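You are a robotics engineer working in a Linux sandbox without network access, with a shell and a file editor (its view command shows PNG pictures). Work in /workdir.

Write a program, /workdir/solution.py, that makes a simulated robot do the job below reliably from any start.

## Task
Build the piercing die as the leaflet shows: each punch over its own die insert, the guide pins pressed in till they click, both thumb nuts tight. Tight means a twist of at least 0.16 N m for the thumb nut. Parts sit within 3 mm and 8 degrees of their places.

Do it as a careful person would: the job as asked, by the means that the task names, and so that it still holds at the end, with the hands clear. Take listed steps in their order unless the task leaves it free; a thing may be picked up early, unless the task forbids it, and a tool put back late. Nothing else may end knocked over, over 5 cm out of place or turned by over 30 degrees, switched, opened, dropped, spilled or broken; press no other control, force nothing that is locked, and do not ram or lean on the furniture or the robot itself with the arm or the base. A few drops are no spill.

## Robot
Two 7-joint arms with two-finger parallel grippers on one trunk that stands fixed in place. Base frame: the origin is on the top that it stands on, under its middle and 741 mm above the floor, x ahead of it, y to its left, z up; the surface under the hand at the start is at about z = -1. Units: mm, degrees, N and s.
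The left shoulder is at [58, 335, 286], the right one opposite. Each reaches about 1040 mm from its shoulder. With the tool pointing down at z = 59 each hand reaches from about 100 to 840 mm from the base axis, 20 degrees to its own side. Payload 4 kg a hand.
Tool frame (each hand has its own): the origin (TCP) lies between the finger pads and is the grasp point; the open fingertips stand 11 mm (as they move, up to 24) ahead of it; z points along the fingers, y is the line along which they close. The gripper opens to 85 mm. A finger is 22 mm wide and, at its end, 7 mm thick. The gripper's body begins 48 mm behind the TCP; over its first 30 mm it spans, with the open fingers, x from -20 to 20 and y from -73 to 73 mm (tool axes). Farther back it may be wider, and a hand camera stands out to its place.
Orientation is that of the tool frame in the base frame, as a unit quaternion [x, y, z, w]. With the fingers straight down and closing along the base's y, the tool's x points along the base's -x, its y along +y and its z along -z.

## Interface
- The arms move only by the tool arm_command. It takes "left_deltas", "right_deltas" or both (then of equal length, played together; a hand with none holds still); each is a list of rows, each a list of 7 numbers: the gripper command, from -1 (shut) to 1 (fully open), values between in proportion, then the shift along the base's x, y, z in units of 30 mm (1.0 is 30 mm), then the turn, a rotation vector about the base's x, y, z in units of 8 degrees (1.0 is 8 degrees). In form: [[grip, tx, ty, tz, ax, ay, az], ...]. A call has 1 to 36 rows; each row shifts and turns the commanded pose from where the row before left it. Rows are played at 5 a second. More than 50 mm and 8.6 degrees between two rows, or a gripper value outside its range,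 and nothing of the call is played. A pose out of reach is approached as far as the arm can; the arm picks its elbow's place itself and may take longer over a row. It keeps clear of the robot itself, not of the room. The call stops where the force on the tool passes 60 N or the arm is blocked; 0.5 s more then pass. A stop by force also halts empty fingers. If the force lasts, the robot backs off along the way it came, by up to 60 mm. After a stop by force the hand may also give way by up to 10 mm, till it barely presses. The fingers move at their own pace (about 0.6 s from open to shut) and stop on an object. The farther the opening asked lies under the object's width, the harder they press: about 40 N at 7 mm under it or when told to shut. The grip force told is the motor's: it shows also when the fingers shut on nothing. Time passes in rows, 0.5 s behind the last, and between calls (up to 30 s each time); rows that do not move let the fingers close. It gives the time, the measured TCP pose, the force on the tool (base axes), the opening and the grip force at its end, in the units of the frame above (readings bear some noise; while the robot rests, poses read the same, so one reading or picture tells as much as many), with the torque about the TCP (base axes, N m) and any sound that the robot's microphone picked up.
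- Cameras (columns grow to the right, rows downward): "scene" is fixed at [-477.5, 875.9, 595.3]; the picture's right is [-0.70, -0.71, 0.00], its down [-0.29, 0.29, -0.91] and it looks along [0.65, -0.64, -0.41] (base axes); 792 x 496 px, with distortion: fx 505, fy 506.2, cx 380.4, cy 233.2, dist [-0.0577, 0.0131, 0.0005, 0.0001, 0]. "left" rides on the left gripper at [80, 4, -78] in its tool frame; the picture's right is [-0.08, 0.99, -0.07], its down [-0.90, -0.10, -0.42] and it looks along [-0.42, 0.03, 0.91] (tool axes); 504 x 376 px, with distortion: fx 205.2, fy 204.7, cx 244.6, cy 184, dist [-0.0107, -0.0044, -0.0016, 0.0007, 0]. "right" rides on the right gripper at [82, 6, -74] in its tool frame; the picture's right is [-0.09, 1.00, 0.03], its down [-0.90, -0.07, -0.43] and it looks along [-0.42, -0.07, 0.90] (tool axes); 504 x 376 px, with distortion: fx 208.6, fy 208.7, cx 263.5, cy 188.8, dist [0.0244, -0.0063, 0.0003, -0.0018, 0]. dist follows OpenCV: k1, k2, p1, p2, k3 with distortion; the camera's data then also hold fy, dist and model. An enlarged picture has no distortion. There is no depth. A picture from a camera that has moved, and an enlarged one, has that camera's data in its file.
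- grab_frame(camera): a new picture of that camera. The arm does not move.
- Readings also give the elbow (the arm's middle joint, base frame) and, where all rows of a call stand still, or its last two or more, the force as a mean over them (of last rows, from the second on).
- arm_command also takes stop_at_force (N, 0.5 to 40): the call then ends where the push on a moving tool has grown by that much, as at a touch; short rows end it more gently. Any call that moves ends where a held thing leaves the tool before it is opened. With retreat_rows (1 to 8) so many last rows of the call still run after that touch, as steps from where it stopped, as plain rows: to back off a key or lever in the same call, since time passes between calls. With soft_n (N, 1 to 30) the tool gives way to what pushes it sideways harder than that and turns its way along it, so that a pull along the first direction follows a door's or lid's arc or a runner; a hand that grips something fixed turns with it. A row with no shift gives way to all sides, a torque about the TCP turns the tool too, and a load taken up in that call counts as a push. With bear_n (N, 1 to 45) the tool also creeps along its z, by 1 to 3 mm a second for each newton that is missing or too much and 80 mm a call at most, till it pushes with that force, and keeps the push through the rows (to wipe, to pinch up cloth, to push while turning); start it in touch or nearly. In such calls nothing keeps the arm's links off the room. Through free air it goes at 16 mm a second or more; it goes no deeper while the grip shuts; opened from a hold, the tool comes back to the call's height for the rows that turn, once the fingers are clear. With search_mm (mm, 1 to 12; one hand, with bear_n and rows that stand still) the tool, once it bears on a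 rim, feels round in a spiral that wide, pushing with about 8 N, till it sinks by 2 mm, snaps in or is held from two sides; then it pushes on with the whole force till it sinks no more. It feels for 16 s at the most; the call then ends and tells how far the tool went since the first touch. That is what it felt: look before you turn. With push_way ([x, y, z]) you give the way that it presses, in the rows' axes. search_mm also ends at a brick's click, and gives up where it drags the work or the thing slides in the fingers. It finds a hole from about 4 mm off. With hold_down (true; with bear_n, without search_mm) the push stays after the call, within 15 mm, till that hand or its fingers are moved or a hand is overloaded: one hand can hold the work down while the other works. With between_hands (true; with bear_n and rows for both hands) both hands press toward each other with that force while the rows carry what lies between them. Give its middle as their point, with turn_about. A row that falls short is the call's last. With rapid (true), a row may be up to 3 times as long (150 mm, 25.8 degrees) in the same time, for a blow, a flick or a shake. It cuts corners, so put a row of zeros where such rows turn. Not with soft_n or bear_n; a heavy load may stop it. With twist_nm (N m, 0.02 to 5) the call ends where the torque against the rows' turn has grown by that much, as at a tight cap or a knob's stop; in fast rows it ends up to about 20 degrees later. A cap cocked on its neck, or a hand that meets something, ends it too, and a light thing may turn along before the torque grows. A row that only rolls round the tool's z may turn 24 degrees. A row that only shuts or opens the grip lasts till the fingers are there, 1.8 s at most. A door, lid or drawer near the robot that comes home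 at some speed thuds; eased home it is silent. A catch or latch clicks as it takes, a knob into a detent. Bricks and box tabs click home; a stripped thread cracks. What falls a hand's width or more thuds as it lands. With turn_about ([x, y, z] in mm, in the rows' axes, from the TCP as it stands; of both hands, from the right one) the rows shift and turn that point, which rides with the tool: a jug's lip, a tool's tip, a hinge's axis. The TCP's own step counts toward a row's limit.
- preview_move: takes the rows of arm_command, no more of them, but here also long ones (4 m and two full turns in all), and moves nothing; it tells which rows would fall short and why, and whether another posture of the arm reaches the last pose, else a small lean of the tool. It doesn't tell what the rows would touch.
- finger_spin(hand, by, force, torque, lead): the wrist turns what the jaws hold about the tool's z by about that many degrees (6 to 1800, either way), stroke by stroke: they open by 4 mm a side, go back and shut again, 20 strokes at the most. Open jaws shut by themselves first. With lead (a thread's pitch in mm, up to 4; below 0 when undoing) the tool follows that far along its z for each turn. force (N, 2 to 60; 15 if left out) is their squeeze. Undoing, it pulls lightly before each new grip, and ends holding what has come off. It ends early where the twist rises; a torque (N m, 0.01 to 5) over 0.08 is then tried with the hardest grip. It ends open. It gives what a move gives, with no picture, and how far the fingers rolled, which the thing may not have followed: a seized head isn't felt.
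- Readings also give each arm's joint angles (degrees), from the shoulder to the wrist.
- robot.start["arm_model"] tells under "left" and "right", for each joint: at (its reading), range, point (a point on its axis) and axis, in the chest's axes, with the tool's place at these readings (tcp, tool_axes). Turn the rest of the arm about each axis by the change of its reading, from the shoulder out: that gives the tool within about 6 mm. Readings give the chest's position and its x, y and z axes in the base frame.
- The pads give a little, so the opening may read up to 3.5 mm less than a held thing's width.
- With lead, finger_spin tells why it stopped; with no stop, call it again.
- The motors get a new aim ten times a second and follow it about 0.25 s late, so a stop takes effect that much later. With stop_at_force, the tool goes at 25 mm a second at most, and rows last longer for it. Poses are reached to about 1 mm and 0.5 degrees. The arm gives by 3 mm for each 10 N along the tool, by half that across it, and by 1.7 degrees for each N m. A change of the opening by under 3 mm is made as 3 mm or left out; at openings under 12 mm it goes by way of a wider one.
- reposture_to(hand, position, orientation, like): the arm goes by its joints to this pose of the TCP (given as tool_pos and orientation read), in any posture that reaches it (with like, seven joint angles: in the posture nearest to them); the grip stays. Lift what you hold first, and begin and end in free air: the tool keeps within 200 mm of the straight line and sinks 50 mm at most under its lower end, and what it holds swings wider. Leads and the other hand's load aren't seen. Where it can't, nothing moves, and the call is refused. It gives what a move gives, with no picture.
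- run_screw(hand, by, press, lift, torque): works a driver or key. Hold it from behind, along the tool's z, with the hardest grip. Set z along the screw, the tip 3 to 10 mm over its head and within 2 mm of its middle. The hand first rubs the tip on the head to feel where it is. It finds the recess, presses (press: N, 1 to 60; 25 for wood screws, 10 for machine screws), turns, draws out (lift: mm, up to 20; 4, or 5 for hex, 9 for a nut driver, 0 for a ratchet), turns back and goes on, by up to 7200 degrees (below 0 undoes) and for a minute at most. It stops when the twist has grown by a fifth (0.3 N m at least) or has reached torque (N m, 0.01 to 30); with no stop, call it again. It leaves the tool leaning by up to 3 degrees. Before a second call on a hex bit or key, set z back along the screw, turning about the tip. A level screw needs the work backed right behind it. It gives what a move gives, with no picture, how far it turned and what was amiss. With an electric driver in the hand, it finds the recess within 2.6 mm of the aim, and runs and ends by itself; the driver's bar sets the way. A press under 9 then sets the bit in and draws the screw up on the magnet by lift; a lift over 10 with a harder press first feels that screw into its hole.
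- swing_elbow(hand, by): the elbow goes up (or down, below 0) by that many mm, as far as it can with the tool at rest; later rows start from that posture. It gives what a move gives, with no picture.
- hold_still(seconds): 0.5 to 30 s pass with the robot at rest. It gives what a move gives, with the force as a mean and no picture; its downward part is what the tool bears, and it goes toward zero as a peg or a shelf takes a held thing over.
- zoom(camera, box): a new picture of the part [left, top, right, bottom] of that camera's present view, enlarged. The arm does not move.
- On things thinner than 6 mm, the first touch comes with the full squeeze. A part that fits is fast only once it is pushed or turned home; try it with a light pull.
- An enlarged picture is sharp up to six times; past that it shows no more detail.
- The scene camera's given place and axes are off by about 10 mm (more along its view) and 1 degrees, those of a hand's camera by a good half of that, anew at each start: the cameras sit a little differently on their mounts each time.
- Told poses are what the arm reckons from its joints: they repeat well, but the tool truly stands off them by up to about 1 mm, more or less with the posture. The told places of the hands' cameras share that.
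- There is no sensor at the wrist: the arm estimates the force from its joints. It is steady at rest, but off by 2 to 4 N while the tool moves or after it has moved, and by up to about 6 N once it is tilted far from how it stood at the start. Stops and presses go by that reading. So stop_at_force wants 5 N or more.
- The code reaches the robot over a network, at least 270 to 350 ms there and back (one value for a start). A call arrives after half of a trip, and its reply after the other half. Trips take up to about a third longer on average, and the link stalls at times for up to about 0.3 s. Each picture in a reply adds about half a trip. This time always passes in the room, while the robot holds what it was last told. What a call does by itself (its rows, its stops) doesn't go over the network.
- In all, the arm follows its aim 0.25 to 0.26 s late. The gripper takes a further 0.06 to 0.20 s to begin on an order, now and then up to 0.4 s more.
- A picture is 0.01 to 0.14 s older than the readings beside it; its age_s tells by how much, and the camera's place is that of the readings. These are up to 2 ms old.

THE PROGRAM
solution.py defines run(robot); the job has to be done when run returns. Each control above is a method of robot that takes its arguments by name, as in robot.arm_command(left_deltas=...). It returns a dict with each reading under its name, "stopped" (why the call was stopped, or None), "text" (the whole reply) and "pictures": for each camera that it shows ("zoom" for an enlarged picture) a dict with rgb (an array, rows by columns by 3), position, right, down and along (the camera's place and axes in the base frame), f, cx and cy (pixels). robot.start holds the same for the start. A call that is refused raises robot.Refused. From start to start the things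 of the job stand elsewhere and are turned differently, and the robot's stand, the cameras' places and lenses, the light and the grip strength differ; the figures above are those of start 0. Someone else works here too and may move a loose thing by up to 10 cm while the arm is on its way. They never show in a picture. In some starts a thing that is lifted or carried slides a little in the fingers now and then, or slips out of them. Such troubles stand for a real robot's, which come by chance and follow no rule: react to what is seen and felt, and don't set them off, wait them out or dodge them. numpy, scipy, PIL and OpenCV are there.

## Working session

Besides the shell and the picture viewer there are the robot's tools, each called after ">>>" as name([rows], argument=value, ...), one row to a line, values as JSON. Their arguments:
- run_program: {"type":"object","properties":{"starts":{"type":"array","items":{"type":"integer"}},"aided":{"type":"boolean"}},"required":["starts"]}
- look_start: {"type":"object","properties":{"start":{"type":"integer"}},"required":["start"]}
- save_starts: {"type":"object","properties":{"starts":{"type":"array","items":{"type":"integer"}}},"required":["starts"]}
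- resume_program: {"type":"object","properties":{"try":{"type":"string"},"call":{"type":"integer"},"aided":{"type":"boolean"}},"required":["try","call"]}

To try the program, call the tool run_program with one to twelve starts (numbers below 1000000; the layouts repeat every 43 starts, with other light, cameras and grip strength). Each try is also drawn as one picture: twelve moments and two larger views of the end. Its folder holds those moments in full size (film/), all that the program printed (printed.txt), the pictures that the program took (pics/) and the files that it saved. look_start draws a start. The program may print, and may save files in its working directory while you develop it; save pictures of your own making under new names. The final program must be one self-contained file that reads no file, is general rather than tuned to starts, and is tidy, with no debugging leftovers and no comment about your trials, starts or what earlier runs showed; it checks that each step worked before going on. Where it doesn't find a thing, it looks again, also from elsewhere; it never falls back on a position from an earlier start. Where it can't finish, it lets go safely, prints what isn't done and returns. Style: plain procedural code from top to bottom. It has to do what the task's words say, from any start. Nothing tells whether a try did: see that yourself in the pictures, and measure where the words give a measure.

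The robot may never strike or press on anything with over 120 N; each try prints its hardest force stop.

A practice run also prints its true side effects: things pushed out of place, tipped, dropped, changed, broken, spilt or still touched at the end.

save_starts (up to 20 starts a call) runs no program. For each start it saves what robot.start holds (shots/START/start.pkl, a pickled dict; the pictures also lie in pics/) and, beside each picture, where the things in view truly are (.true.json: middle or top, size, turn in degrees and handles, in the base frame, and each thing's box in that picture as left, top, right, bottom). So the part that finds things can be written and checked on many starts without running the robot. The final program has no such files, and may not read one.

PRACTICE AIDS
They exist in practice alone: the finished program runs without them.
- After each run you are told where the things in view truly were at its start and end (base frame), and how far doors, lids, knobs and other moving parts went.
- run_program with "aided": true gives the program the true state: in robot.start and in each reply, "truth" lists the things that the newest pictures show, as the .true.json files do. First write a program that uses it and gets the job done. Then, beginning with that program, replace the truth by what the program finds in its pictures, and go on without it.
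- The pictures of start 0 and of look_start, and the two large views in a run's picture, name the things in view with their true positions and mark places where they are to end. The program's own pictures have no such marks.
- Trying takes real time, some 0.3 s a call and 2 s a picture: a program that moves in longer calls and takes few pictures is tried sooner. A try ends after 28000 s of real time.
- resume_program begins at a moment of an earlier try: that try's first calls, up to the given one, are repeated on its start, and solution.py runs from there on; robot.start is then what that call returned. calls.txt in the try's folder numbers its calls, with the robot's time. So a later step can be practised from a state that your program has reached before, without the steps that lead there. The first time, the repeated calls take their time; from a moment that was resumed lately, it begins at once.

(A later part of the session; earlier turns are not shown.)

```bash
cd /workdir; cat src/j_task.py
```

```text
# ---------------------------------------------------------------- handling one part

def drop_stale(views):
    """Forgets the loose parts in whose place the views show bare ground."""
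    parts, STATE['loose'] = STATE['loose'], []
    masks = [foreground(view) for view in views]
    for part in parts:
        points = apply(part['pose'], skin(part['kind']) * (0.8, 0.8, 0.95))
        labels = np.array([labels_at(mask, points[None]) for mask in masks])
        if (labels == 1).sum() < (labels > 1).sum() + 0.4 * len(points):
            STATE['loose'].append(part)


def relocated(body, views, riders=(), hiding=()):
    """A large flat body where the views show it now, or None; riders are given in its own frame."""
    def fitted(guess, reaches):
        others = [moved(guess['pose'], rider) for rider in riders] + list(hiding)
        return fit(guess, views, reaches, others, slack=(5, 5, 1, 0.01, 0.01, 3))
    seen = fitted(body, (3, 2, 1.5, 1, 0.7))
    if seen['length'] > 300 and seen['match'] < 0.45:
        guesses = [dict(body, pose=body['pose'] @ turn(z=yaw)) for yaw in range(-45, 46, 3)]
        for guess in search(guesses, views[:4], (120, 120), 4)[:2]:
            seen = max(seen, fitted(guess, (5, 3, 2, 1.5, 1, 0.7)), key=lambda other: other['match'])
    return seen if seen['length'] > 120 and seen['match'] > (0.35 if seen['length'] > 300 else 0.6) else None


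def review(views):
    """Brings up to date what is known of the shoe, the boards and the loose parts."""
    locate_shoe(sorted(views, key=lambda view: distance_to(STATE['shoe'], place_of(view))))
    for k, board in enumerate(STATE['fixtures'][:2]):
        over = [view for view in views if distance_to(board, place_of(view) * (1, 1, 0)) < 60]
        seen = over and relocated(board, over, hiding=near(scene(board), place_of(board), 220))
        if seen and seen['match'] > 0.5 and np.abs(step_between(board['pose'], seen['pose'])).max() > 1.5:
            STATE['fixtures'][k] = seen
    drop_stale(views)


def seek():
    """Looks for missing parts: closely where there are leads, then over the whole table, twice over."""
    for xs, first in (((210, 430), 470), ((150, 330, 500), 590), ((), 0)):
        for x, y, _ in STATE['leads'][:3]:
            offsets = ((60, 70), (-40, 0), (60, -70)) if missing_kinds() else ()
            if views := [view for dx, dy in offsets for view in scan(x + dx, y + dy, 320)]:
                review(views)
                find_parts(views, missing_kinds(), (max(x - 180, -30), y - 220), (x + 180, y + 220))
        STATE['leads'] = []
        if missing_kinds() and (views := survey(xs=xs, first=first)):
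            review(views)
            STATE['leads'] = find_all_parts(views)


def locate_shoe(views, hiding=()):
    """Brings the shoe's place up to date; tells whether the views show it."""
    seen = relocated(STATE['shoe'], views, STATE['built'], hiding)
    STATE['shoe'] = seen or STATE['shoe']
    return bool(seen)


def recheck(part, views):
    """Brings a loose part's pose up to date; one that is gone is forgotten, and leaves a lead."""
    others = near(scene(part), place_of(part), 70)
    seen = refine(part, views, others, (2.5, 1.5, 1, 0.6, 0.4))
    if seen['match'] < 0.5:
        guess = search([part], views[:1], (12, 12), 1)[0]
        seen = max(seen, refine(guess, views, others, (1.5, 1, 0.6, 0.4)), key=lambda body: body['match'])
    if not SHAPES[part['kind']]['flips']:
        other_way = refine(dict(seen, pose=seen['pose'] @ turn(x=180)), views, others, (2.5, 1.5, 1, 0.6, 0.4))
        seen = max(seen, other_way, key=lambda body: body['match'] + 0.02 * body['pose'][2, 2] + 0.02 * (body is seen))
    if seen['match'] > 0.4:
        part.update(seen)
        return True
    doubt(part)
    return False


def let_go(hand):
    """Opens a little and draws straight up."""
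    set_grip(hand, min(85, opening(hand) + 8))
    rise(hand, HOVER)
    STATE['held'] = None


def pick_up(part, target):
    """Takes hold of a part so that it can go to the target. Returns the plan for that, or None."""
    views = []
    for _ in range(4):
        plan = plan_move(part['kind'], access_here(part), target)
        if not plan:
            return None
        hand, tool = plan['hand'], plan['source'] @ plan['grip']
        above = shift(z=HOVER) @ tool
        if views and np.abs(step_between(tool_pose(hand), above)).max() < 8:
            break
        if not travel(hand, above):
            return None
        set_grip(hand, min(85, plan['width'] + 30))
        views = [look_at(hand, part, 14)]
        if not recheck(part, views):
            return None
    else:
        return None
    part['pose'], STATE['grip'][hand] = plan['source'], plan['width'] + plan['gap']
    follow(hand, [shift(z=22) @ tool], stride=10, rest=1)
    feel(hand, tool, 8, stride=3)
    reached = has_reached(hand, tool)
    if not recheck(part, views + [look_at(hand, part, 8)]) or not reached:
        follow(hand, [above], stride=20)
        return None
    follow(hand, [shift(*(part['pose'] - plan['source'])[:2, 3]) @ tool])
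    set_grip(hand, 0)
    nominal = np.linalg.inv(plan['grip'])
    offset = step_between(nominal, np.linalg.inv(tool_pose(hand)) @ part['pose']) * (1, 0, 1, 0, 1, 0)
    STATE['held'] = dict(kind=part['kind'], width=plan['width'], pose=nudged(nominal, offset), taken=nudged(nominal, offset))
    STATE['leads'] = [place_of(part)]
    forget(part)
    if holding(hand):
        rise(hand, HOVER)
    if holding(hand):
        return plan
    STATE['failed'][hand].append(tool)
    let_go(hand)
    return None


def in_hand(hand):
    return moved(tool_pose(hand), STATE['held'])


def check_grip(hand):
    """Looks how the part sits between the fingers, where it may have slid. Tells whether it is still there."""
    if not holding(hand):
        return False
    held = STATE['held']
    view = moved(np.linalg.inv(tool_pose(hand)), look_at(hand, in_hand(hand), 10))
    firm = fit(dict(held, pose=held['taken']), [view], (1, 0.6, 0.4, 0.3), slack=(0.6, 0.3, 0.3, 0.2, 0.5, 0.3))
    starts = [nudged(held['pose'], np.array([x, 0, z, 0, 0, 0])) for x, z in ((0, 0), (-4, 0), (4, 0), (0, 5))]
    slid = max((fit(dict(held, pose=pose), [view], (4, 3, 2, 1.5, 1, 0.6, 0.4, 0.3), slack=(8, 0.3, 8, 0.2, 20, 0.3))
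                for pose in starts), key=lambda body: body['match'])
    # The distance from the camera shows only in the part's size, so a change of it counts as far as others go with it.
    ray, slide = unit(place_of(held) - place_of(view)), place_of(slid) - held['taken'][:3, 3]
    likely, doubt = 0.5 + slide @ slide - (slide @ ray) ** 2, (33 / held['width']) ** 2
    slid = moved(shift(*-ray * (slide @ ray) * doubt / (doubt + likely)), slid)
    STATE['held'] = dict(slid, taken=slid['pose']) if min(1, slid['match']) > firm['match'] + 0.1 else firm
    return holding(hand)


def tool_to_put(target):
    """The tool pose that brings the held part to the target."""
    return target @ np.linalg.inv(STATE['held']['pose'])


def lose(hand):
    """Notes that the part has left the fingers."""
    STATE['leads'].insert(0, place_of(in_hand(hand)))
    let_go(hand)


def set_down(hand):
    """Lowers the held part until it rests on something, and lets go."""
    if gap_under(in_hand(hand)) > 3:
        feel(hand, shift(z=-gap_under(in_hand(hand)) - 2) @ STATE['aim'][hand], 6, stride=4)
    STATE['loose'].append(in_hand(hand))
    let_go(hand)


def put_down(hand, targets):
    """Takes the held part to the first of the resting poses that it can get to."""
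    for target in targets:
        if holding(hand) and all(travel(hand, shift(z=height) @ tool_to_put(target)) and check_grip(hand)
                                 for height in (HOVER, HOVER - 8)):
            feel(hand, shift(z=-2) @ tool_to_put(target), 6, stride=3)
            break
    if holding(hand):
        set_down(hand)
    else:
        lose(hand)


def set_aside(part, seat=None, limit=np.inf):
    """Moves a part to a free spot; tells whether there was a way to try that costs less than the limit."""
    spot = access_to_spot(part, seat, limit)
    plan = spot and pick_up(part, spot)
    if plan:
        put_down(plan['hand'], [plan['target'], plan['source']])
    return bool(spot)


def shove(part):
    """Pushes a part that cannot be gripped a little way along; tells whether there was a way to try."""
    hand, tool, way = plan_shove(part)
    if hand and travel(hand, shift(z=HOVER) @ tool):
        set_grip(hand, 0)
        feel(hand, tool, 8, stride=3)
        if is_at(hand, tool):
            feel(hand, shift(*way) @ tool, 8, stride=3, tries=2)
        STATE['failed'][hand].append(tool)
        rise(hand, HOVER)
        set_grip(hand, 60)
        STATE['leads'] = [place_of(part) + way]
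        forget(part)
    return bool(hand)


def make_room(part, seat):
    """Gets a part out of a place from which it cannot go to its seat, if need be by moving what is next to it."""
    neighbours = sorted(near(STATE['loose'], place_of(part), 45), key=lambda other: distance_to(other, place_of(part)))
    if not (set_aside(part, seat) or any(set_aside(other) for other in neighbours[1:]) or shove(part)):
        doubt(part)


# ---------------------------------------------------------------- building

def look_at_shoe(hand):
    return locate_shoe([look_at(hand, STATE['shoe'], 20)], [in_hand(hand)] if STATE['held'] else [])


def height_over(hand, target):
    return place_of(in_hand(hand))[2] - (STATE['shoe']['pose'] @ target)[2, 3]


def line_up(hand, target, lift):
    """Brings the held part straight over its target (shoe frame), by sight; a hidden shoe is looked at from beside."""
    for extra in (25, 6, 6, 6):
        goal = shift(z=lift + extra) @ tool_to_put(STATE['shoe']['pose'] @ target)
        if not (travel(hand, goal) and check_grip(hand)):
            return False
        if not look_at_shoe(hand) and extra > 10:
            if not any(travel(hand, shift(z=100) @ goal @ shift(y=y)) and look_at_shoe(hand) for y in (70, -70)):
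                return False
        goal = shift(z=lift + extra) @ tool_to_put(STATE['shoe']['pose'] @ target)
        if extra < 10 and is_at(hand, goal):
            follow(hand, [shift(z=-2) @ goal])
            return True
    return False


def lower(hand, target, enough):
    """Lowers the held part to its target, or to less than enough over it, feeling for the way where it is held up.

    Tells how high over the target it ends.
    """
    for way in (dict(soft_n=2), dict(search_mm=2), dict(search_mm=3.5), None):
        feel(hand, shift(z=-1 - height_over(hand, target)) @ STATE['aim'][hand], 9)
        if not holding(hand) or height_over(hand, target) < enough or not way:
            break
        bear(hand, [10], **way)
        enough = max(enough, 2.3)
    return height_over(hand, target)


def seen_in_place(step, highest):
    """The part of a step as the busy hand sees it on its place or up to a height over it (shoe frame), or None."""
    hand = STATE['busy']
    look_at_shoe(hand)
    part = dict(kind=step[0], pose=STATE['shoe']['pose'] @ shift(*step[1]))
    guesses = [moved(shift(z=lift), part) for lift in np.arange(0, max(highest, 0) + 3, 2.5)]
    views = [look(hand, [apply(guess['pose'], skin(step[0])) for guess in guesses], 8)]
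    best = max((fit(guess, views, (1.5, 1, 0.6, 0.4), die(), (0.15, 0.15, 3, 1.5, 1.5, 1.5)) for guess in guesses),
               key=lambda body: body['match'])
    return moved(np.linalg.inv(STATE['shoe']['pose']), best) if best['match'] > 0.4 else None


def press(part, forces):
    """Presses on a part (shoe frame) with the flat of the shut fingertips, toward its high side if it is cocked."""
    form = SHAPES[part['kind']]
    uphill = np.clip(30 * part['pose'][2, :2], -1, 1) * np.maximum(skin(part['kind'])[:, :2].max(0) - 8, 0) * 0.6
    top = apply(STATE['shoe']['pose'] @ part['pose'], np.r_[uphill, form['top']])
    tools = np.array([pointing(top + fingertip(0) * UP, heading) for heading in range(0, 360, 15)])
    (cost, index), hand = min((roomiest(hand, shift(z=-4) @ tools, reluctance(hand, tools) + 4 * (hand != STATE['busy']),
                                        hand_hull(0), boxed(scene())), hand) for hand in HANDS)
    tool = np.linalg.inv(STATE['shoe']['pose']) @ tools[index]
    if np.isinf(cost) or not travel(hand, shift(z=HOVER) @ tools[index]) or not look_at_shoe(hand):
        return
    set_grip(hand, 0)
    tool = STATE['shoe']['pose'] @ tool
    if travel(hand, shift(z=6) @ tool):
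        feel(hand, shift(z=-3) @ tool, 7, stride=1.5)
        bear(hand, forces, soft_n=2)
    rise(hand, 25)
    set_grip(hand, 60)


def bring_home(step, highest, clicks):
    """Presses on a part until it is seen in its place, a pin until it also clicks; tells whether it is there."""
    kind, place, entry = step
    seen = seen_in_place(step, highest)
    for forces in ((8, 14),) if entry else PRESS_FORCES:
        silent = kind == 'guide pin' and STATE['clicks'] == clicks
        if seen and (silent or place_of(seen)[2] > place[2] + (2 if entry else 1.3)) and abs(place[0]) < 70:
            press(seen, forces)
            seen = seen_in_place(step, highest)
    if seen and abs(place_of(seen)[2] - place[2]) > 2.4:
        STATE['loose'].append(moved(STATE['shoe']['pose'], seen))
        return False
    return bool(seen)


def spin(hand, sense, **options):
    """Turns the nut between the fingers until the robot stops by itself; gives its reason and the degrees rolled."""
    rolled = 0
    for _ in range(5):
        reply = call('finger_spin', hand=hand, by=1800 * sense, lead=NUT_LEAD * sense, **options)
        STATE['aim'][hand], STATE['grip'][hand] = tool_pose(hand), opening(hand)
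        rolled += abs(reply.get('fingers rolled', 0))
        if reply['stopped']:
            break
    return reply['stopped'] or '', rolled


def screw_on(hand, step):
    """Sets the held nut on its stud and tells whether it ran down and got tight; if not, it is taken off again."""
    feel(hand, shift(z=-10) @ STATE['aim'][hand], 6, stride=1.2)
    total = 0
    for _ in range(2):
        reason, rolled = spin(hand, 1, torque=NUT_TORQUE)
        total += rolled
        if opening(hand) < STATE['held']['width'] - 5:
            return False
        if 'torque asked for' in reason:
            seen = seen_in_place(step, 10)
            if place_of(seen)[2] < step[1][2] + (5 if total > NUT_RUN else 2) if seen else total > NUT_RUN:
                return True
    spin(hand, -1)
    set_grip(hand, 0)
    return False


def put_in(plan, step):
    """Takes the held part so far into its place that it is guided there; tells whether that worked."""
    kind, _, entry = step
    hand, target = plan['hand'], np.linalg.inv(STATE['shoe']['pose']) @ plan['target']
    lift = entry - SHAPES[kind]['foot'] - target[2, 3]
    enough, guided = (2, max(2.3, lift - 20)) if entry else (max(1, lift - 3.5), max(2.3, lift - 3.5))
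    for _ in range(3):
        if line_up(hand, target, lift):
            if screw_on(hand, step) if kind == 'thumb nut' else lower(hand, target, enough) < guided:
                return True
        if not holding(hand):
            return False
        rise(hand, max(0, lift + 10 - height_over(hand, target)))
    STATE['failed'][hand].append(tool_pose(hand))
    return False


def fit_part(part, step, seat):
    """One try at putting a loose part in its place; tells whether it is there now."""
    plan, clicks = pick_up(part, seat), STATE['clicks']
    if not plan:
        return False
    if not put_in(plan, step):
        put_down(plan['hand'], [plan['source']])
        return False
    highest = height_over(plan['hand'], shift(*step[1]))
    lose(plan['hand'])
    return step[0] == 'thumb nut' or bring_home(step, highest, clicks)


def do_step(step):
    """Keeps at one step of the leaflet until its part is in place; whatever else lies on the shoe is taken off first."""
    kind, STATE['failed'] = step[0], {hand: [] for hand in HANDS}
    for _ in range(14):
        if kind in missing_kinds():
            seek()
        parts = [part for part in STATE['loose'] if part['kind'] == kind]
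        if not parts:
            raise RuntimeError(f'no {kind} was found')
        part = min(parts, key=lambda part: distance_to(STATE['shoe'], place_of(part)))
        strays = [other for other in STATE['loose'] if other is not part and is_over_shoe(other)]
        seat = access_to_seat(part, step)
        if strays:
            make_room(strays[0], None)
        elif not (plan := plan_move(kind, access_here(part), seat)):
            make_room(part, seat)
        elif plan['cost'] > 27 and set_aside(part, seat, plan['cost'] - 2):
            continue
        elif fit_part(part, step, seat):
            STATE['built'].append(dict(kind=kind, pose=shift(*step[1])))
            return
    raise RuntimeError(f'the {kind} would not go into its place')


def stand_clear():
    """Sets down whatever is still held and takes the hands away from the work."""
    try:
        if STATE['busy'] and holding(STATE['busy']):
            set_down(STATE['busy'])
        park()
    except (RuntimeError, STATE['robot'].Refused) as trouble:
        print(f'The hands may not be clear: {trouble}.')


def run(robot):
    cv2.setNumThreads(1)
    STATE.update(robot=robot, readings=dict(robot.start), grip=dict.fromkeys(HANDS, 85), cameras={}, busy=None, held=None,
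                 clicks=0, table=0.0, shoe=None, fixtures=[], loose=[], built=[], leads=[], doubted=[],
                 failed={hand: [] for hand in HANDS}, clutter=np.full(MAP_CELLS, np.inf))
    STATE['robot parts'] = [dict(kind='post', pose=shift())]
    STATE['aim'] = {hand: tool_pose(hand) for hand in HANDS}
    for hand in HANDS:
        picture = robot.start['pictures'][hand]
        told = np.linalg.inv(tool_pose(hand)) @ camera_pose(picture)
        STATE['cameras'][hand] = dict(told=told, mount=told, scale=1.0, f=picture['f'], centre=(picture['cx'], picture['cy']))
        STATE['robot parts'].append(dict(kind='arm base', pose=shift(*SHOULDER[hand][:2])))
    try:
        explore()
        seek()
        for step in STEPS:
            do_step(step)
        print('The die is built.')
    except (RuntimeError, robot.Refused) as trouble:
        print(f'Stopped: {trouble}. Not fitted:', ', '.join(kind for kind, _, _ in STEPS[len(STATE['built']):]))
    finally:
        stand_clear()
```

```bash
cd /workdir; cat src/i_move.py src/g_detect.py
```

```text
# ---------------------------------------------------------------- getting about and looking

def is_at(hand, pose):
    return np.abs(step_between(tool_pose(hand), pose)).max() < 3


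def holding(hand):
    return bool(STATE['held']) and abs(opening(hand) - STATE['held']['width']) < 5


def has_reached(hand, goal):
    """Tells whether the tool is at the goal, after one gentle try if it is nearly there; a failure is remembered."""
    if not is_at(hand, goal) and np.abs(step_between(tool_pose(hand), goal)).max() < 12:
        STATE['aim'][hand] = tool_pose(hand)
        follow(hand, [goal], stride=2, stop_at_force=8)
    if not is_at(hand, goal):
        STATE['failed'][hand].append(goal)
    return is_at(hand, goal)


def travel(hand, goal):
    """Takes the tool through free air to the goal, unless it loses its load; the other arm first gets out of the way."""
    if STATE['busy'] not in (hand, None):
        park()
    STATE['busy'], loaded, route = hand, holding(hand), []
    if np.abs(step_between(tool_pose(hand), goal) * (1, 1, 0, 1, 1, 1)).max() > 8:
        route = plan_route(hand, goal)
    for k, pose in enumerate(route + [goal]):
        if is_at(hand, pose):
            continue
        if not 0 < k < len(route):
            follow(hand, [pose], stride=30)
        elif not reposture(hand, pose):
            follow(hand, swing(hand, tool_pose(hand), pose)[1:])
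        if holding(hand) != loaded:
            return False
        if (k or not route) and not has_reached(hand, pose):
            STATE['failed'][hand] += [goal] * (pose is not goal)
            return False
    return True


def park():
    hand = STATE['busy']
    if hand and not any(travel(hand, neutral(hand, 60 * SIDE[hand])) for _ in range(3)):
        raise RuntimeError(f'the {hand} arm could not get out of the way')
    STATE['busy'] = None


def zoomed(hand, box, fingers=False):
    return make_view(hand, call('zoom', camera=hand, box=box)['pictures']['zoom'], opening(hand), fingers)


def look(hand, points, margin, fingers=False):
    """An enlarged view that holds the points and a margin (mm) around them."""
    camera = STATE['cameras'][hand]
    points = np.reshape(points, (-1, 1, 3)) + margin * np.vstack([np.eye(3), -np.eye(3)])
    pixels = np.clip(project(dict(camera, pose=tool_pose(hand) @ camera['mount']), points.reshape(-1, 3)), 0, (504, 376))
    half = np.maximum(np.ptp(pixels, axis=0) / 2, (42, 32))
    middle = np.clip((pixels.min(0) + pixels.max(0)) / 2, half, (504, 376) - half)
    return zoomed(hand, np.round(np.r_[middle - half, middle + half]).astype(int).tolist(), fingers)


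def look_at(hand, body, margin):
    return look(hand, apply(body['pose'], skin(body['kind'])), margin)


def scan(x, y, height=400, hands=HANDS):
    """Views of the table (one, or none if no hand gets there) from about over a point."""
    options, headings, obstacles = [], np.arange(-90, 91, 15), boxed(scene())
    for hand, ahead, tilt, z in product(hands, (0, 60, -60, 120), (0, 12), {height, 400}):
        tools = shift(x + ahead, y, STATE['table'] + z) @ turn(z=headings) @ pointing((0, 0, 0), 0, tilt) @ shift(-80, 0, 78)
        costs = (strain(hand, tools) + reluctance(hand, tools) / 2 + np.abs(headings) / 90 + abs(ahead) / 40 + z / 40
                 - tilt / 20 + 2 * (y * SIDE[hand] < 0))
        options += [(cost, hand, tool) for cost, tool in zip(costs, tools) if np.isfinite(cost)]
    for _, hand, tool in sorted(options, key=lambda option: option[0]):
        if crowding(tool[None], hand_hull(85), obstacles, 30)[0] < 1:
            return [stitch([zoomed(hand, box) for box in SCAN_BOXES])] if travel(hand, tool) else []
    return []


# ---------------------------------------------------------------- getting to know the workplace

def heading_of(pose):
    return np.degrees(np.arctan2(pose[1, 0], pose[0, 0]))


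def find_fixture(kind, views, centre, reach, yaws, lifts=(0,), lean=0):
    """The best fit of a large thing, looked for around a centre."""
    views = sorted(views, key=lambda view: abs(place_of(view)[1] - centre[1]))[:6]
    guesses = [dict(kind=kind, pose=shift(*centre) @ turn(z=yaw) @ turn(y=-lean)) for yaw in yaws]
    slack = (30, 30, 5, 1, 5, 20) if lean else (30, 30, 5, 0.01, 0.01, 20)
    fits = [fit(guess, views, (8, 6, 4, 3, 2, 1.5), slack=slack) for guess in search(guesses, views, reach, 6, lifts)[:3]]
    return max(fits, key=lambda body: body['match'] * body['length'])


def find_shoe(hand):
    """Finds the shoe roughly, with a camera that is not calibrated yet, and the leaflet behind it."""
    views, best = [], dict(match=0)
    for x, y in product((350, 250), (150, -100, 330, -250)):
        for view in scan(x, y, hands=[hand]):
            views.append(view)
            shoe = find_fixture('shoe', [view], (310, y, 20), (150, 200), range(0, 360, 5), (-18, 0, 18))
            best = max(best, dict(shoe, match=shoe['match'] * min(1, shoe['length'] / 1100)), key=lambda b: b['match'])
        if best['match'] > 0.55 and len(views) > 1:
            STATE.update(shoe=best, table=place_of(best)[2] - 22)
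            STATE['fixtures'] = find_leaflet(views)
            return
    raise RuntimeError('the die shoe was not found')


def find_leaflet(views):
    centre = (520, place_of(STATE['shoe'])[1], STATE['table'] + 7)
    leaflet = find_fixture('leaflet', views, centre, (110, 180), np.arange(-20, 21, 2.5), lean=60)
    foot = shift(*place_of(leaflet)[:2], STATE['table']) @ turn(z=heading_of(leaflet['pose']))
    return [leaflet, dict(kind='leaflet foot', pose=foot)]


def calibration_poses(hand):
    """Five poses from which the shoe is seen, turned against each other as far as is comfortable."""
    tools = np.array([pointing(place_of(STATE['shoe']), heading, tilt) @ shift(-20, 0, -180)
                      for heading in range(0, 360, 15) for tilt in (-15, 0, 15, 28)])
    costs = strain(hand, tools) + crowding(tools, hand_hull(85), boxed(scene()), 50)
    chosen = [costs.argmin()]
    while len(chosen) < 5:
        differences = (tools[:, None] - tools[chosen])[..., :3, :3] * (1, 1, 3)
        chosen.append((3 * np.linalg.norm(differences, axis=(2, 3)).min(1) - costs).argmax())
    return sorted(tools[chosen], key=lambda tool: joints_for(hand, tool)[6])


def calibrate(hand):
    """Finds how the hand's camera really sits, from views of the shoe and of the finger pads."""
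    shoe, views, fits = STATE['shoe'], [], []
    for tool in calibration_poses(hand):
        travel(hand, tool)
        views.append(look_at(hand, shoe, 35))
        for half_turn in (0, 180):
            guesses = [dict(shoe, pose=shoe['pose'] @ turn(z=half_turn + yaw)) for yaw in (-3, 0, 3)]
            guess = search(guesses, views[-1:], (44, 44), 4, np.arange(-32, 33, 8))[0]
            fits.append(fit(guess, views[-1:], (6, 4, 3, 2, 1.5, 1), slack=(20, 20, 20, 2, 2, 5)))
    shoes = max(fits[::2], fits[1::2], key=lambda shoes: sum(body['match'] for body in shoes))
    good = [k for k, body in enumerate(shoes) if body['match'] > 0.75 * max(other['match'] for other in shoes)]
    views, shoes = [views[k] for k in good], [shoes[k] for k in good]
    adjust_camera(hand, views, shoes, [], (1.5, 1, 1))
    pad_views = []
    for width in (85, 24):
        set_grip(hand, width)
        pad_views.append(look(hand, apply(tool_pose(hand), pad_edges(width)[0]), 8, fingers=True))
    pose, match = adjust_camera(hand, views, shoes, pad_views, (2, 1.5, 1, 0.7, 0.5))
    top = apply(pose, [[(x, y, 0) for x in range(-100, 101, 20) for y in (-50, -28, 28, 50)]])
    pixels = np.vstack([sample(view, top)[0] for view in views])
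    STATE['cameras'][hand]['grey'] = np.median(brightness(pixels[pixels[:, 3] == 255]), 0)
    STATE.update(shoe=dict(shoe, pose=shift(*pose[:3, 3]) @ turn(z=heading_of(pose))), table=pose[2, 3] - 22)
    return len(views) > 2 and match > 0.3


def survey(hands=HANDS, xs=(210, 430), first=470):
    """Views of the whole table, or of the side of one hand."""
    rows = [y for y in place_of(STATE['shoe'])[1] + np.arange(first, -620, -200) if HANDS[int(y < 0)] in hands]
    return [view for k, y in enumerate(rows) for x in xs[::(-1) ** k] for view in scan(x, y, hands=hands)]


def missing_kinds():
    return list((Counter(kind for kind, _, _ in STEPS) - Counter(part['kind'] for part in STATE['loose'] + STATE['built'])).elements())


def find_all_parts(views):
    y = place_of(STATE['shoe'])[1]
    return find_parts(views, missing_kinds(), (20, y - 720), (680, y + 660))


def explore():
    """Calibrates both cameras and finds the shoe, the boards, the leaflet and the parts."""
    for hand in HANDS:
        follow(hand, [raised(tool_pose(hand), 330)])
    for hand in sorted(HANDS, key=lambda hand: -SIDE[hand] * tool_pose(hand)[1, 3]):
        STATE['busy'] = hand
        park()
    find_shoe('left')
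    views = []
    for hand in HANDS:
        if not calibrate(hand):
            find_shoe(hand)
            if not calibrate(hand):
                raise RuntimeError(f'the {hand} camera could not be calibrated')
        views += survey([hand])
    y, z = place_of(STATE['shoe'])[1], STATE['table'] + 12
    STATE['fixtures'] = [find_fixture(kind, views, (370, y + offset, z), (150, 180), range(-30, 31, 3))
                         for kind, offset in (('parts board', 350), ('plate board', -350))] + find_leaflet(views)
    map_clutter(views)
    STATE['leads'] = find_all_parts(views)


# ---------------------------------------------------------------- finding loose parts

def hue(shades):
    return shades[..., ::2] - shades[..., 1:2]


def disc(radius):
    return cv2.getStructuringElement(cv2.MORPH_ELLIPSE, (2 * round(radius) + 1,) * 2)


def known_surfaces(view, size):
    """Per pixel, which surface should show (0 table, 1 board, 2 rack, from 3 on the die's), and whether a body hides it."""
    material, hidden = np.zeros((2, *size), np.uint8)
    decks = [body['kind'] for body in die() if SHAPES[body['kind']]['extent'] > 90]
    prisms = [(body, prism) for body in scene() for prism in SHAPES[body['kind']]['solids'] + SHAPES[body['kind']]['holes']]
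    for body, prism in sorted(prisms, key=lambda pair: place_of(pair[0])[2] + pair[1][3]):
        form, points = SHAPES[body['kind']], apply(body['pose'], prism_points(prism))
        if form['colour'] == 'wood' and prism in form['solids']:
            paint(material, view, points, 1 if prism == form['solids'][0] else 2)
        else:
            paint(hidden, view, points, 1)
        if body['kind'] in decks and prism == form['solids'][0]:
            top = points[prism_points(prism)[:, 2] == prism[3]]
            paint(material, view, top, 3 + decks.index(body['kind']))
            paint(hidden, view, top, 0)
    return material, hidden


def foreground(view):
    """A coarse copy of a downward view whose image holds, per pixel, the colour of what no known body explains.

    0 is unknown, 1 is background, and from 2 on the colours follow in the order of COLOURS.
    """
    image = cv2.resize(view['image'], None, fx=0.5, fy=0.5, interpolation=cv2.INTER_AREA)
    view = dict(view, f=view['f'] / 2, centre=view['centre'] / 2 - 0.25)
    shades = brightness(image) - STATE['cameras'][view['hand']]['grey']
    hues, light = hue(shades), shades[..., 1]
    material, hidden = known_surfaces(view, light.shape)
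    shown = cv2.dilate(hidden | (image[..., 3] < 255), disc(1)) == 0
    plain = np.zeros(light.shape, bool)
    for value in np.unique(material[shown]):
        typical = hues[shown & (material == value) & ((hues[..., 0] < -0.07) | (value > 0))]
        usual = np.median(typical, 0) if len(typical) else np.float32(HUES['table'])
        strength = np.clip(hues @ usual / (usual @ usual + 1e-6), 0.7, 1.1)[..., None]
        around = cv2.dilate((material == value).astype(np.uint8), disc(2)) > 0
        plain |= around & (np.linalg.norm(hues - strength * usual, axis=2) < 0.06)
    weight = (plain & shown & (material <= 3)).astype(np.float32)
    light = light - cv2.blur(light * weight, (41, 41)) / (cv2.blur(weight, (41, 41)) + 1e-6)
    for value in np.unique(material[shown & (material > 3)]):
        light[material == value] -= np.median(light[shown & (material == value)])
    plain &= (material < 3) | (np.abs(light) < 0.25)
    labels = 3 + np.linalg.norm(hues[..., None, :] - np.float32(list(HUES.values())), axis=3).argmin(2)
    labels[(labels == 3) & (light < -0.1)] = 2
    odd = (~plain & (labels < 2 + len(COLOURS))).astype(np.uint8)
    odd = cv2.morphologyEx(odd, cv2.MORPH_OPEN, disc(1)) > 0
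    return dict(view, image=(np.where(odd, labels, 1) * shown).astype(np.uint8))


def labels_at(mask, points):
    return cv2.remap(mask['image'], project(mask, points).astype(np.float32), None, cv2.INTER_NEAREST)


def shows(labels, colour):
    return np.isin(labels, [COLOURS.index(look) + 2 for look in MAY_LOOK.get(colour, [colour])])


def colour_votes(masks, grid, wanted):
    """For each point of a grid, how far the views agree that it shows one of the wanted colours."""
    labels = np.array([labels_at(mask, grid) for mask in masks])
    own = np.any([shows(labels, colour) for colour in wanted], 0).sum(0)
    return (own / (own + 1.5 * (labels == 1).sum(0) + 0.3 * (labels > 1).sum(0) + 0.3)).astype(np.float32)


def resting(kind, point, tilts, coarse=False):
    """The body in all its distinct turns at the given tilts, with its lowest point at the height of point."""
    form = SHAPES[kind]
    step, roll_step = (45, 45) if coarse else (240 / form['extent'], 240 / form['solids'][0][4])
    rolls = 360 / form['fold'] * fractions(360 / form['fold'], roll_step) if form['fold'] else [0]
    poses = []
    for tilt in tilts:
        if tilt % 180 == 0 and (tilt == 0 or not form['flips']):
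            poses += list(turn(z=rolls) @ turn(y=tilt))
        elif 'plate' not in kind and (tilt <= 90 or not form['flips']):
            span = 180 if tilt == 90 and form['flips'] else 360
            poses += list(turn(z=span * fractions(span, step if tilt == 90 else 1.6 * step)) @ turn(y=tilt))
    return [dict(kind=kind, pose=shift(*point - apply(pose, skin(kind))[:, 2].min() * UP) @ pose) for pose in poses]


def lean_of(body):
    """By how many degrees a body is off standing or lying."""
    return (angle_between(body['pose'][:3, 2], UP) + 45) % 90 - 45


def levelled(body):
    """A body that all but stands or lies is taken to do so exactly."""
    if abs(lean_of(body)) > 90 / SHAPES[body['kind']]['extent']:
        return None
    return dict(body, pose=nudged(body['pose'], np.r_[0, 0, 0, lean_of(body) * unit(np.cross(body['pose'][:3, 2], UP))]))


def refine(body, views, others, reaches=(3, 2, 1.5, 1)):
    """Fits a loose part to the views: resting level on the floor under it, unless the pictures say otherwise."""
    free = fit(body, views, reaches, others, slack=(5, 5, 2, 6, 6, 10))
    level = levelled(free) or levelled(body)
    if level is None:
        return free
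    if abs(gap_under(level)) < 4:
        level['pose'] = shift(z=-gap_under(level)) @ level['pose']
    level = fit(level, views, reaches[1:], others, slack=(5, 5, 0.1, 0.01, 0.01, 10))
    return level if level['match'] > free['match'] - 0.05 else free


def merit(body, masks):
    """How well edges, colour and support speak for a fitted part: about 0.6 or more for a true one."""
    points = apply(body['pose'], skin(body['kind']) * (0.8, 0.8, 0.95))
    others = near(scene(), place_of(body), 120)
    labels = np.vstack([labels_at(mask, points[None]) for mask in masks])
    shown, sightings = (labels > 0).sum() + 1, np.minimum(1, 3 * (labels > 0).mean(1)).sum()
    own, filled = shows(labels, SHAPES[body['kind']]['colour']).sum() / shown, (labels > 1).sum() / shown
    looks = max(0, 0.3 - own) + 0.5 * max(0, 0.7 - filled) + 0.35 * max(0, 1.7 - sightings)
    hovering = min(0.3, 0.03 * max(0, abs(gap_under(body)) - 2.5))
    buried = sum(is_inside(other, points + 2.5 * UP).mean() for other in others)
    leans_on_nothing = abs(lean_of(body)) > 10 and all(distance_to(other, points).min() > 8 for other in others)
    upside_down = body['pose'][2, 2] < -0.9
    doubts = sum(np.linalg.norm(place_of(other) - place_of(body)) < 6 for other in STATE['doubted'] if other['kind'] == body['kind'])
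    return (body['match'] * min(1, body['length'] / 120) - looks - hovering - buried
            - 0.05 * (abs(lean_of(body)) > 1) - 0.08 * leans_on_nothing - 0.12 * upside_down - 0.04 * doubts)


def identify(kinds, point, views, masks):
    """The part of one of the kinds that best explains the pictures around a point."""
    others = near(scene(), point, 70)
    shown = [k for k, mask in enumerate(masks) if labels_at(mask, point[None, None])[0, 0]]
    shown = sorted(shown, key=lambda k: np.linalg.norm(place_of(views[k]) - point))[:4]
    views, masks = [views[k] for k in shown], [masks[k] for k in shown]
    floors = floor_at(point + box_points((-24, -24, 15), (24, 24, 15), 3)) - STATE['table']
    best = dict(merit=0)
    for tilt_groups in (((0, 180), (90,)), ((22, 158), (45, 135), (68, 112))) if shown else ():
        for kind, tilts in product(kinds, tilt_groups):
            guesses = resting(kind, np.r_[point[:2], STATE['table']], tilts)
            reach, step, lifts = SHAPES[kind]['extent'] + 6, 2.4, np.unique(np.round(floors / 4)) * 4
            if 'plate' in kind:
                step, lifts = 5, np.union1d(lifts, [20])
            for guess in search(guesses, views[:3], (reach, reach), step, lifts, touching=point)[:3] if guesses else ():
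                body = refine(guess, views, others, (1.3 * step, step, 1.5, 1))
                best = max(best, dict(body, merit=merit(body, masks)), key=lambda found: found['merit'])
        if best['merit'] > 0.68:
            break
    return best


def level_grid(low, high, pitch):
    return np.insert(np.moveaxis(np.mgrid[low[0]:high[0]:pitch, low[1]:high[1]:pitch], 0, -1).astype(float),
                     2, STATE['table'], -1)


def map_clutter(views):
    """Notes, level by level, the wide areas through which no bare table is seen: furniture and other things."""
    masks, grid = [foreground(view) for view in views], level_grid(MAP_CORNER, MAP_CORNER + MAP_CELL * MAP_CELLS, MAP_CELL[0])
    bare = floor_at(grid + 115 * UP) < STATE['table'] + 1
    beside_robot = np.min([distance_to(body, grid) for body in STATE['robot parts']], 0) < 70
    free = True
    for level in range(MAP_CELLS[2] - 1):
        labels = np.array([labels_at(mask, grid + (15 + level * MAP_CELL[2]) * UP) for mask in masks])
        unseen = labels.max(0) == 0
        odd = bare & (cv2.blur(np.float32((labels > 1).sum(0) > 2 * (labels == 1).sum(0)), (5, 5)) > 0.3)
        wide = cv2.morphologyEx(np.uint8(odd | unseen), cv2.MORPH_OPEN, disc(5 if level else 8))
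        areas = cv2.connectedComponents(1 - cv2.dilate(wide, disc(1)))[1]
        table = areas == np.bincount(areas[areas > 0], minlength=2).argmax()
        free = np.where(cv2.dilate(np.uint8(unseen), disc(2)), free, table) | beside_robot
        STATE['clutter'][..., level] = MAP_CELL[0] * np.minimum(100, cv2.distanceTransform(np.uint8(free), cv2.DIST_L2, 3))


def find_parts(views, wanted, low, high):
    """Adds to the loose parts those of the wanted kinds (a list with repeats) that show between two corners.

    Returns the points at which something of a wanted colour showed but could not be made out, the likeliest first.
    """
    masks = [foreground(view) for view in views]
    grid = level_grid(low, high, 3)
    grid[..., 2] = floor_at(grid + 105 * UP)
    busy = cv2.blur(colour_votes(masks, grid, COLOURS), (31, 31)) * (grid[..., 2] < STATE['table'] + 1)
    remote = np.min([distance_to(body, grid) for body in STATE['fixtures'][:2] + die()[:1]], 0)
    weight = np.exp(-(busy / 0.25) ** 2) / (1 + (remote / 250) ** 2) * (clutter_distance(grid * (1, 1, 0)) > 0)
    wanted, leads = list(wanted), []
    for needed, colour in product((0.58, 0.5), ('blue', 'orange', 'red', 'white', 'black', 'brass')):
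        lifts, votes, misses = (8, 20, 48) if colour == 'black' else (8, 20), None, 0
        while misses < 6 and (kinds := sorted({kind for kind in wanted if SHAPES[kind]['colour'] == colour})):
            if votes is None:
                votes = weight * [cv2.GaussianBlur(colour_votes(masks, grid + lift * UP, [colour]), (0, 0), 2)
                                  for lift in lifts]
            if votes.max() < 0.06:
                break
            k, i, j = np.unravel_index(votes.argmax(), votes.shape)
            point = grid[i, j] + lifts[k] * UP
            votes *= np.linalg.norm(grid[..., :2] - point[:2], axis=2) > 14
            if colour_votes(masks, point + box_points((-6, -6, 0), (6, 6, 0), 3)[None], [colour]).mean() < 0.05:
                continue
            body = identify(kinds, point, views, masks)
            if body['merit'] < needed:
                misses += 1
                leads.append((body['merit'], colour, point))
                continue
            STATE['loose'].append(body)
            wanted.remove(body['kind'])
            for mask, solid in product(masks, SHAPES[body['kind']]['solids']):
                paint(mask['image'], mask, apply(body['pose'], prism_points(solid) * 1.05), 0)
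    colours = [SHAPES[kind]['colour'] for kind in wanted]
    return [point for _, colour, point in sorted(leads, key=lambda lead: -lead[0]) if colour in colours]
```

```bash
cd /workdir/dev; cat hooks.py; echo ------; cat tq.py; echo ------; cat t10.py; echo -----; cat rp.py; echo ----; cat rs.sh mk.sh lg.sh; ls; ls ../runs | tail -30
```

```text
# ======== DEV HOOKS (not in the final program)
import pickle as _pk, time as _tm, traceback as _tb, sys as _sys, os as _os, resource as _rs
np.set_printoptions(precision=1,suppress=True,linewidth=200)
_D=dict(depth=0,n=0,log=None,rec=None,truth=None)
def _L(*a):
    _D['log'].write('%4d %6.1f %s%s\n'%(_D['n'],STATE.get('readings',{}).get('t',0),' '*_D['depth'],' '.join(map(str,a)))); _D['log'].flush()
def _pose(T):
    return '[%.1f %.1f %.1f t%.1f h%.1f]'%(*T[:3,3],angle_between(T[:3,2],UP),heading_of(T))
def _s(x):
    if isinstance(x,dict):
        if 'kind' in x: return '<%s %s m%.2f/%d>'%(x['kind'],_pose(x['pose']),x.get('match',0),x.get('length',0))
        if 'grip' in x: return '<plan %s c%.1f w%.0f gap%d grip%s target%s>'%(x['hand'],x['cost'],x['width'],x['gap'],_pose(np.linalg.inv(x['grip'])),_pose(x['target']))
        return 'v%s'%x.get('n','') if 'image' in x else '{}'
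    if isinstance(x,np.ndarray): return _pose(x) if x.shape==(4,4) else str(x) if x.size<7 else 'arr'
    if isinstance(x,(list,tuple)): return '('+' '.join(_s(e) for e in x[:4])+')'
    if isinstance(x,float): return '%.1f'%x
    return 'fn' if callable(x) else str(x)
def _wrap(name,post=None,enter=False):
    f=globals().get(name)
    if f is None: return
    def g(*a,**k):
        head=name+' '+' '.join(_s(x) for x in a); t=_tm.process_time()
        if name in('do_step',) and _D['rec']:
            _pk.dump((_D['n'],{k:v for k,v in STATE.items() if k!='robot'}|{'readings':{k:v for k,v in STATE['readings'].items() if k!='pictures'}}),open('snap%02d.pkl'%len(STATE['built']),'wb'))
        if enter: _L('>',head)
        _D['depth']+=1
        try: r=f(*a,**k)
        finally: _D['depth']-=1
        t=_tm.process_time()-t
        _L('< '+name if enter else head,'->',_s(r),post(*a) if post else '','cpu%.0f'%t if t>1 else ''); return r
    globals()[name]=g
for _n in 'explore do_step fit_part pick_up set_aside seek line_up lower press screw_on put_down shove'.split(): _wrap(_n,enter=True)
for _n in 'travel find_fixture access_to_spot plan_shove spin'.split(): _wrap(_n)
def _tru(step,*a):
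    T=_D['truth'] or []; sh=[t for t in T if 'shoe' in t['name']]
    if not sh: return ''
    S=shift(*sh[0]['centre'][:2],sh[0]['foot_top_z'][0]+22)@turn(z=sh[0]['yaw'])
    return 'TRUE '+' '.join('%s t%s'%(np.round(local(S,t['centre'])-step[1]),t.get('tilt')) for t in T if all(w in t['name'] for w in step[0].split()) and np.linalg.norm(local(S,t['centre'])-step[1])<70)
_wrap('seen_in_place',_tru)
_wrap('calibrate',lambda h:(step_between(STATE['cameras'][h]['told'],STATE['cameras'][h]['mount']),round(STATE['cameras'][h]['scale'],4),_s(STATE['shoe'])))
_wrap('adjust_camera',lambda h,v,s,*a:[round(float(b['match']),2) for b in s])
_wrap('recheck',lambda p,*a:_s(p)); _wrap('check_grip',lambda *a:_s(STATE['held'])); _wrap('locate_shoe',lambda *a:_s(STATE['shoe']))
_wrap('find_parts',lambda *a:'missing %s\n'%missing_kinds()+'\n'.join('      '+_s(b) for b in STATE['loose']))
_call=call
def call(control,**a):
    try: r=_call(control,**a)
    except STATE['robot'].Refused as e:
        _L('REFUSED',control,e)
        if _D['rec']: _pk.dump((control,None),_D['rec'])
        _D['n']+=1; raise
    _D['n']+=1
    if r.get('truth'): _D['truth']=r['truth']
    if _D['rec']:
        q=dict(r); q['pictures']={c:dict(p,rgb=cv2.imencode('.png',p['rgb'],[cv2.IMWRITE_PNG_COMPRESSION,1])[1]) for c,p in (r.get('pictures') or {}).items()}; _pk.dump((control,q),_D['rec']); _D['rec'].flush()
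    ex=[l[:400] for l in r['text'].split('\n') if not l.startswith(('left_','right_','chest','t:','stops so','head pan')) and 'joints allow' not in l] if control!='zoom' else []
    opt={k:v for k,v in a.items() if k in('stop_at_force','bear_n','search_mm','by','torque','twist_nm','soft_n')}
    h=a.get('hand') or ('left' if 'left_deltas' in a else 'right')
    if ex or opt: _L(' .',control[:3],opt,r[h+'_tool_pos'],'F',r[h+'_ft_force'],'M',r[h+'_ft_torque'][2],'w',r[h+'_gripper_width'],*ex)
    return r
_zoomed=zoomed
def zoomed(*a,**k): return dict(_zoomed(*a,**k),n=_D['n'])
_run=run
def run(robot):
    _D.update(log=open('log.txt','w'),rec=open('rec.pkl','wb')); _pk.dump(dict(robot.start),open('start.pkl','wb'))
    try: _run(robot)
    except Exception: _L(_tb.format_exc()); print(_tb.format_exc()[-300:])
    finally: _L('END cpu',round(_tm.process_time()),'MB',_rs.getrusage(0).ru_maxrss//1024,'built',len(STATE['built']))
------

def _torque_test():
    for k,x in enumerate((-78,78)):
        top=apply(STATE['shoe']['pose'],(x,0,86.3+21))
        tools=np.array([pointing(top,h) for h in range(0,360,15)])
        (cost,i),hand=min((roomiest(h,tools,np.zeros(24),hand_hull(29,12),boxed(scene())[:3]),h) for h in HANDS)
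        T=np.linalg.inv(STATE['shoe']['pose'])@tools[i]
        travel(hand,shift(z=42)@tools[i]); set_grip(hand,45); look_at_shoe(hand); travel(hand,STATE['shoe']['pose']@T); r=set_grip(hand,0)
        r=_call('hold_still',seconds=1); m0=r[hand+'_ft_torque'][2]; h0=tool_pose(hand); out=[]
        for j in range(16):
            play(hand,[np.r_[0,0,0,0,0,-(0.7 if j<8 else 3)]]); r=call('hold_still',seconds=0.6); m=r[hand+'_ft_torque'][2]-m0
            out.append('%.1f:%.2f'%(-step_between(h0,tool_pose(hand))[5],m))
            if abs(m)>(0.45,1.2)[k]: break
        _L('TORQUE m0 %.2f'%m0,*out); set_grip(hand,45); rise(hand,42)
_run0=_run
def _run(robot):
    _run0(robot)
    if len(STATE['built'])==19: _torque_test()
------
from lib import *
def settool(h,T): STATE['readings'][h+'_tool_pos']=T[:3,3]; STATE['readings'][h+'_orientation']=Rotation.from_matrix(T[:3,:3]).as_quat(); STATE['readings'][h+'_gripper_width']=30
def desc(p):
    g=p['grip']; return '%s c%.0f b%.0f/%.0f g%d'%(p['hand'][0],p['cost'],angle_between((p['source']@g)[:3,2],-UP),angle_between((p['target']@g)[:3,2],-UP),p['gap'])
if __name__=='__main__':
  for s in [int(a) for a in sys.argv[1:]]:
    STATE.update(pickle.load(open(f'world{s}.pkl','rb'))); STATE['readings']={}; STATE['failed']={h:[] for h in HANDS}
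    for h in HANDS: settool(h,neutral(h,60*SIDE[h]))
    out=[]; t0=time.time()
    for step in STEPS:
        P=[p for p in STATE['loose'] if p['kind']==step[0]]
        if P:
            t=time.time(); seat=access_to_seat(P[0],step); p=plan_move(step[0],access_here(P[0]),seat)
            if p: d=desc(p)+' r%.0f'%(p['target'][2,3]-STATE['shoe']['pose'][2,3]-step[1][2])
            else:
                g=access_to_spot(P[0],seat); q=g and plan_move(step[0],access_here(P[0]),g); d='SHOVE %s %s'%(place_of(P[0]).round(),plan_shove(P[0])[2]) if g is None else 'via %s %d %s'%(q['target'][:2,3].round(),angle_between(q['target'][:3,2],UP),desc(q))
            if not p or p['cost']>19 or time.time()-t>5: out.append('%s %s %.0fs'%(step[0],d,time.time()-t))
            forget(P[0])
        STATE['built'].append(dict(kind=step[0],pose=shift(*step[1])))
    print(s,round(time.time()-t0),'s:',' | '.join(out),flush=True)
-----
exec(open('/workdir/dev/lib.py').read())
def rec(run):
    out=[None]; f=open(f'/workdir/runs/{run}/rec.pkl','rb')
    try:
        while 1: out.append(pickle.load(f))
    except Exception: return out
def snap(run,k=0):
    n,S=pickle.load(open(f'/workdir/runs/{run}/snap{k:02d}.pkl','rb')); STATE.update(S); return n
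def dec(r): return dict(r,pictures={c:dict(p,rgb=cv2.imdecode(p['rgb'],1)) for c,p in r['pictures'].items()})
def upto(R,n):
    for c,r in R[1:n+1]:
        if r: STATE['readings'].update(r)
def view(R,n,fingers=False):
    upto(R,n); p=dec(R[n][1])['pictures']['zoom']; h=min(HANDS,key=lambda h:np.linalg.norm(tool_pose(h)[:3,3]-p['position']))
    return make_view(h,p,opening(h),fingers)
class Replay:
    class Refused(Exception): pass
    def __init__(s,R,n,end=10**9): s.R=R; s.n=n; s.end=end
    def __getattr__(s,name):
        def f(**a):
            s.n+=1
            if s.n>=len(s.R) or s.n>s.end or s.R[s.n][0]!=name: raise StopIteration((s.n,name))
            if s.R[s.n][1] is None: raise s.Refused()
            return dec(s.R[s.n][1])
        return f
def scans(R,a=30,b=146):
    ns=[n for n in range(a,b) if R[n][0]=='zoom' and R[n-1][0]!='zoom' and all(n+i<len(R) and R[n+i][0]=='zoom' for i in range(7))]
    return [dict(stitch([view(R,n+i) for i in range(7)]),n=n) for n in ns]
def fresh():
    STATE.setdefault('doubted',[]); STATE['failed']={h:[] for h in HANDS}
    if STATE['clutter'].ndim==2: STATE['clutter']=np.full(MAP_CELLS,np.inf)
def clutter_pic():
    im=np.zeros((*MAP_CELLS[:2],3),np.uint8); im[:]=40
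    for k in range(6): im[STATE['clutter'][...,k]==0]=[(0,0,200),(0,140,200),(0,170,0),(200,200,0),(230,120,0),(230,0,0)][k]
    for b in scene():
        for p in ((apply(b['pose'],skin(b['kind']))[:,:2]-MAP_CORNER[:2])/5).astype(int):
            if 0<=p[0]<220 and 0<=p[1]<420: im[p[0],p[1]]=255
    return np.ascontiguousarray(im[::-1,::-1])
----
#!/bin/bash
# rs.sh run k upto [extra files]: builds a solution.py that resumes at step k
cd /workdir; echo "UPTO=$3; _run=_resume('$1',$2)" > /tmp/rs.py; dev/mk.sh dev/res.py /tmp/rs.py $4
n=$(python -c "
import pickle;print(pickle.load(open('runs/$1/snap%02d.pkl'%$2,'rb'))[0])")
r=$(awk -v n=$n '/REFUSED/ && $1+0<n' runs/$1/log.txt | wc -l); t=$(awk -v n=$n '$1==n{print $2; exit}' runs/$1/log.txt); echo "n $n refused $r time $t"; grep -B1 -A1 " $t s" runs/$1/calls.txt
#!/bin/bash
cd /workdir; cat src/*.py > solution.py; [ "$1" = final ] || cat dev/hooks.py $@ >> solution.py; python -m pyflakes solution.py 2>/dev/null; python -c "import ast;ast.parse(open('/workdir/solution.py').read())"; wc -l solution.py
#!/bin/bash
# lg.sh run_start from to
awk -v a=${2:-0} -v b=${3:-99999} '$1+0>=a && $1+0<=b && $1 ~ /^[0-9]/ {$2=""; print}' /workdir/runs/$1/log.txt | sed -E "s/np.float64//g; s/array//g; s/stopped in row [0-9]+ \((left|right) hand\): //; s/the force on the tool changed by as much.*/TOUCH/; s/; the commanded pose.*//; s/the (left|right) tool went since the first touch/went/; s/'stop_at_force': /saf/; s/, / /g; s/ +/ /g; s/locate_shoe \((v[0-9]+)\) \(.*\) ->/shoe \1/; s/ t0.0//g; s/ M -?[0-9.]+ w/ w/; s/it sank and bears.*/SANK/; s/recheck <[^>]*>/recheck/" | grep -v "travel .* True\|> pick_up\|< lower\|> lower\|< press\|> line_up\|< line_up -> True\|< do_step" | cut -c1-${W:-170}
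a_tmp.py
base0.py
base1.py
c5.pkl
cal1.py
cal2.py
cal3.pkl
cal3.py
cal5.pkl
core.py
dims.py
ed.py
exp1.py
exp2.py
fake.py
fing.py
fix5.pkl
hooks.py
lg.sh
lib.py
meas.py
meas2.py
meas3.py
mk.sh
mont.py
mos.py
res.py
rp.py
rs.sh
t1.py
t10.py
t2.py
t3.py
t4.py
t5.py
t6.py
t7.py
t8.py
t9.py
tq.py
tr.py
v0.py
why.py
world0.pkl
world1.pkl
world100.pkl
world101.pkl
world103.pkl
world107.pkl
world109.pkl
world11.pkl
world112.pkl
world115.pkl
world118.pkl
world12.pkl
world14.pkl
world15.pkl
world18.pkl
world19.pkl
world2.pkl
world3.pkl
world7.pkl
world9.pkl
005_start2
005_start3
005_start7
005_start9
006_start11
011_start15
012_start1
012_start12
012_start15
012_start18
012_start3
012_start9
013_start15
014_start1
015_start12
016_start12
017_start0
017_start1
017_start12
017_start15
017_start18
017_start3
017_start7
017_start9
018_start0
018_start1
018_start18
018_start3
018_start7
018_start9
```

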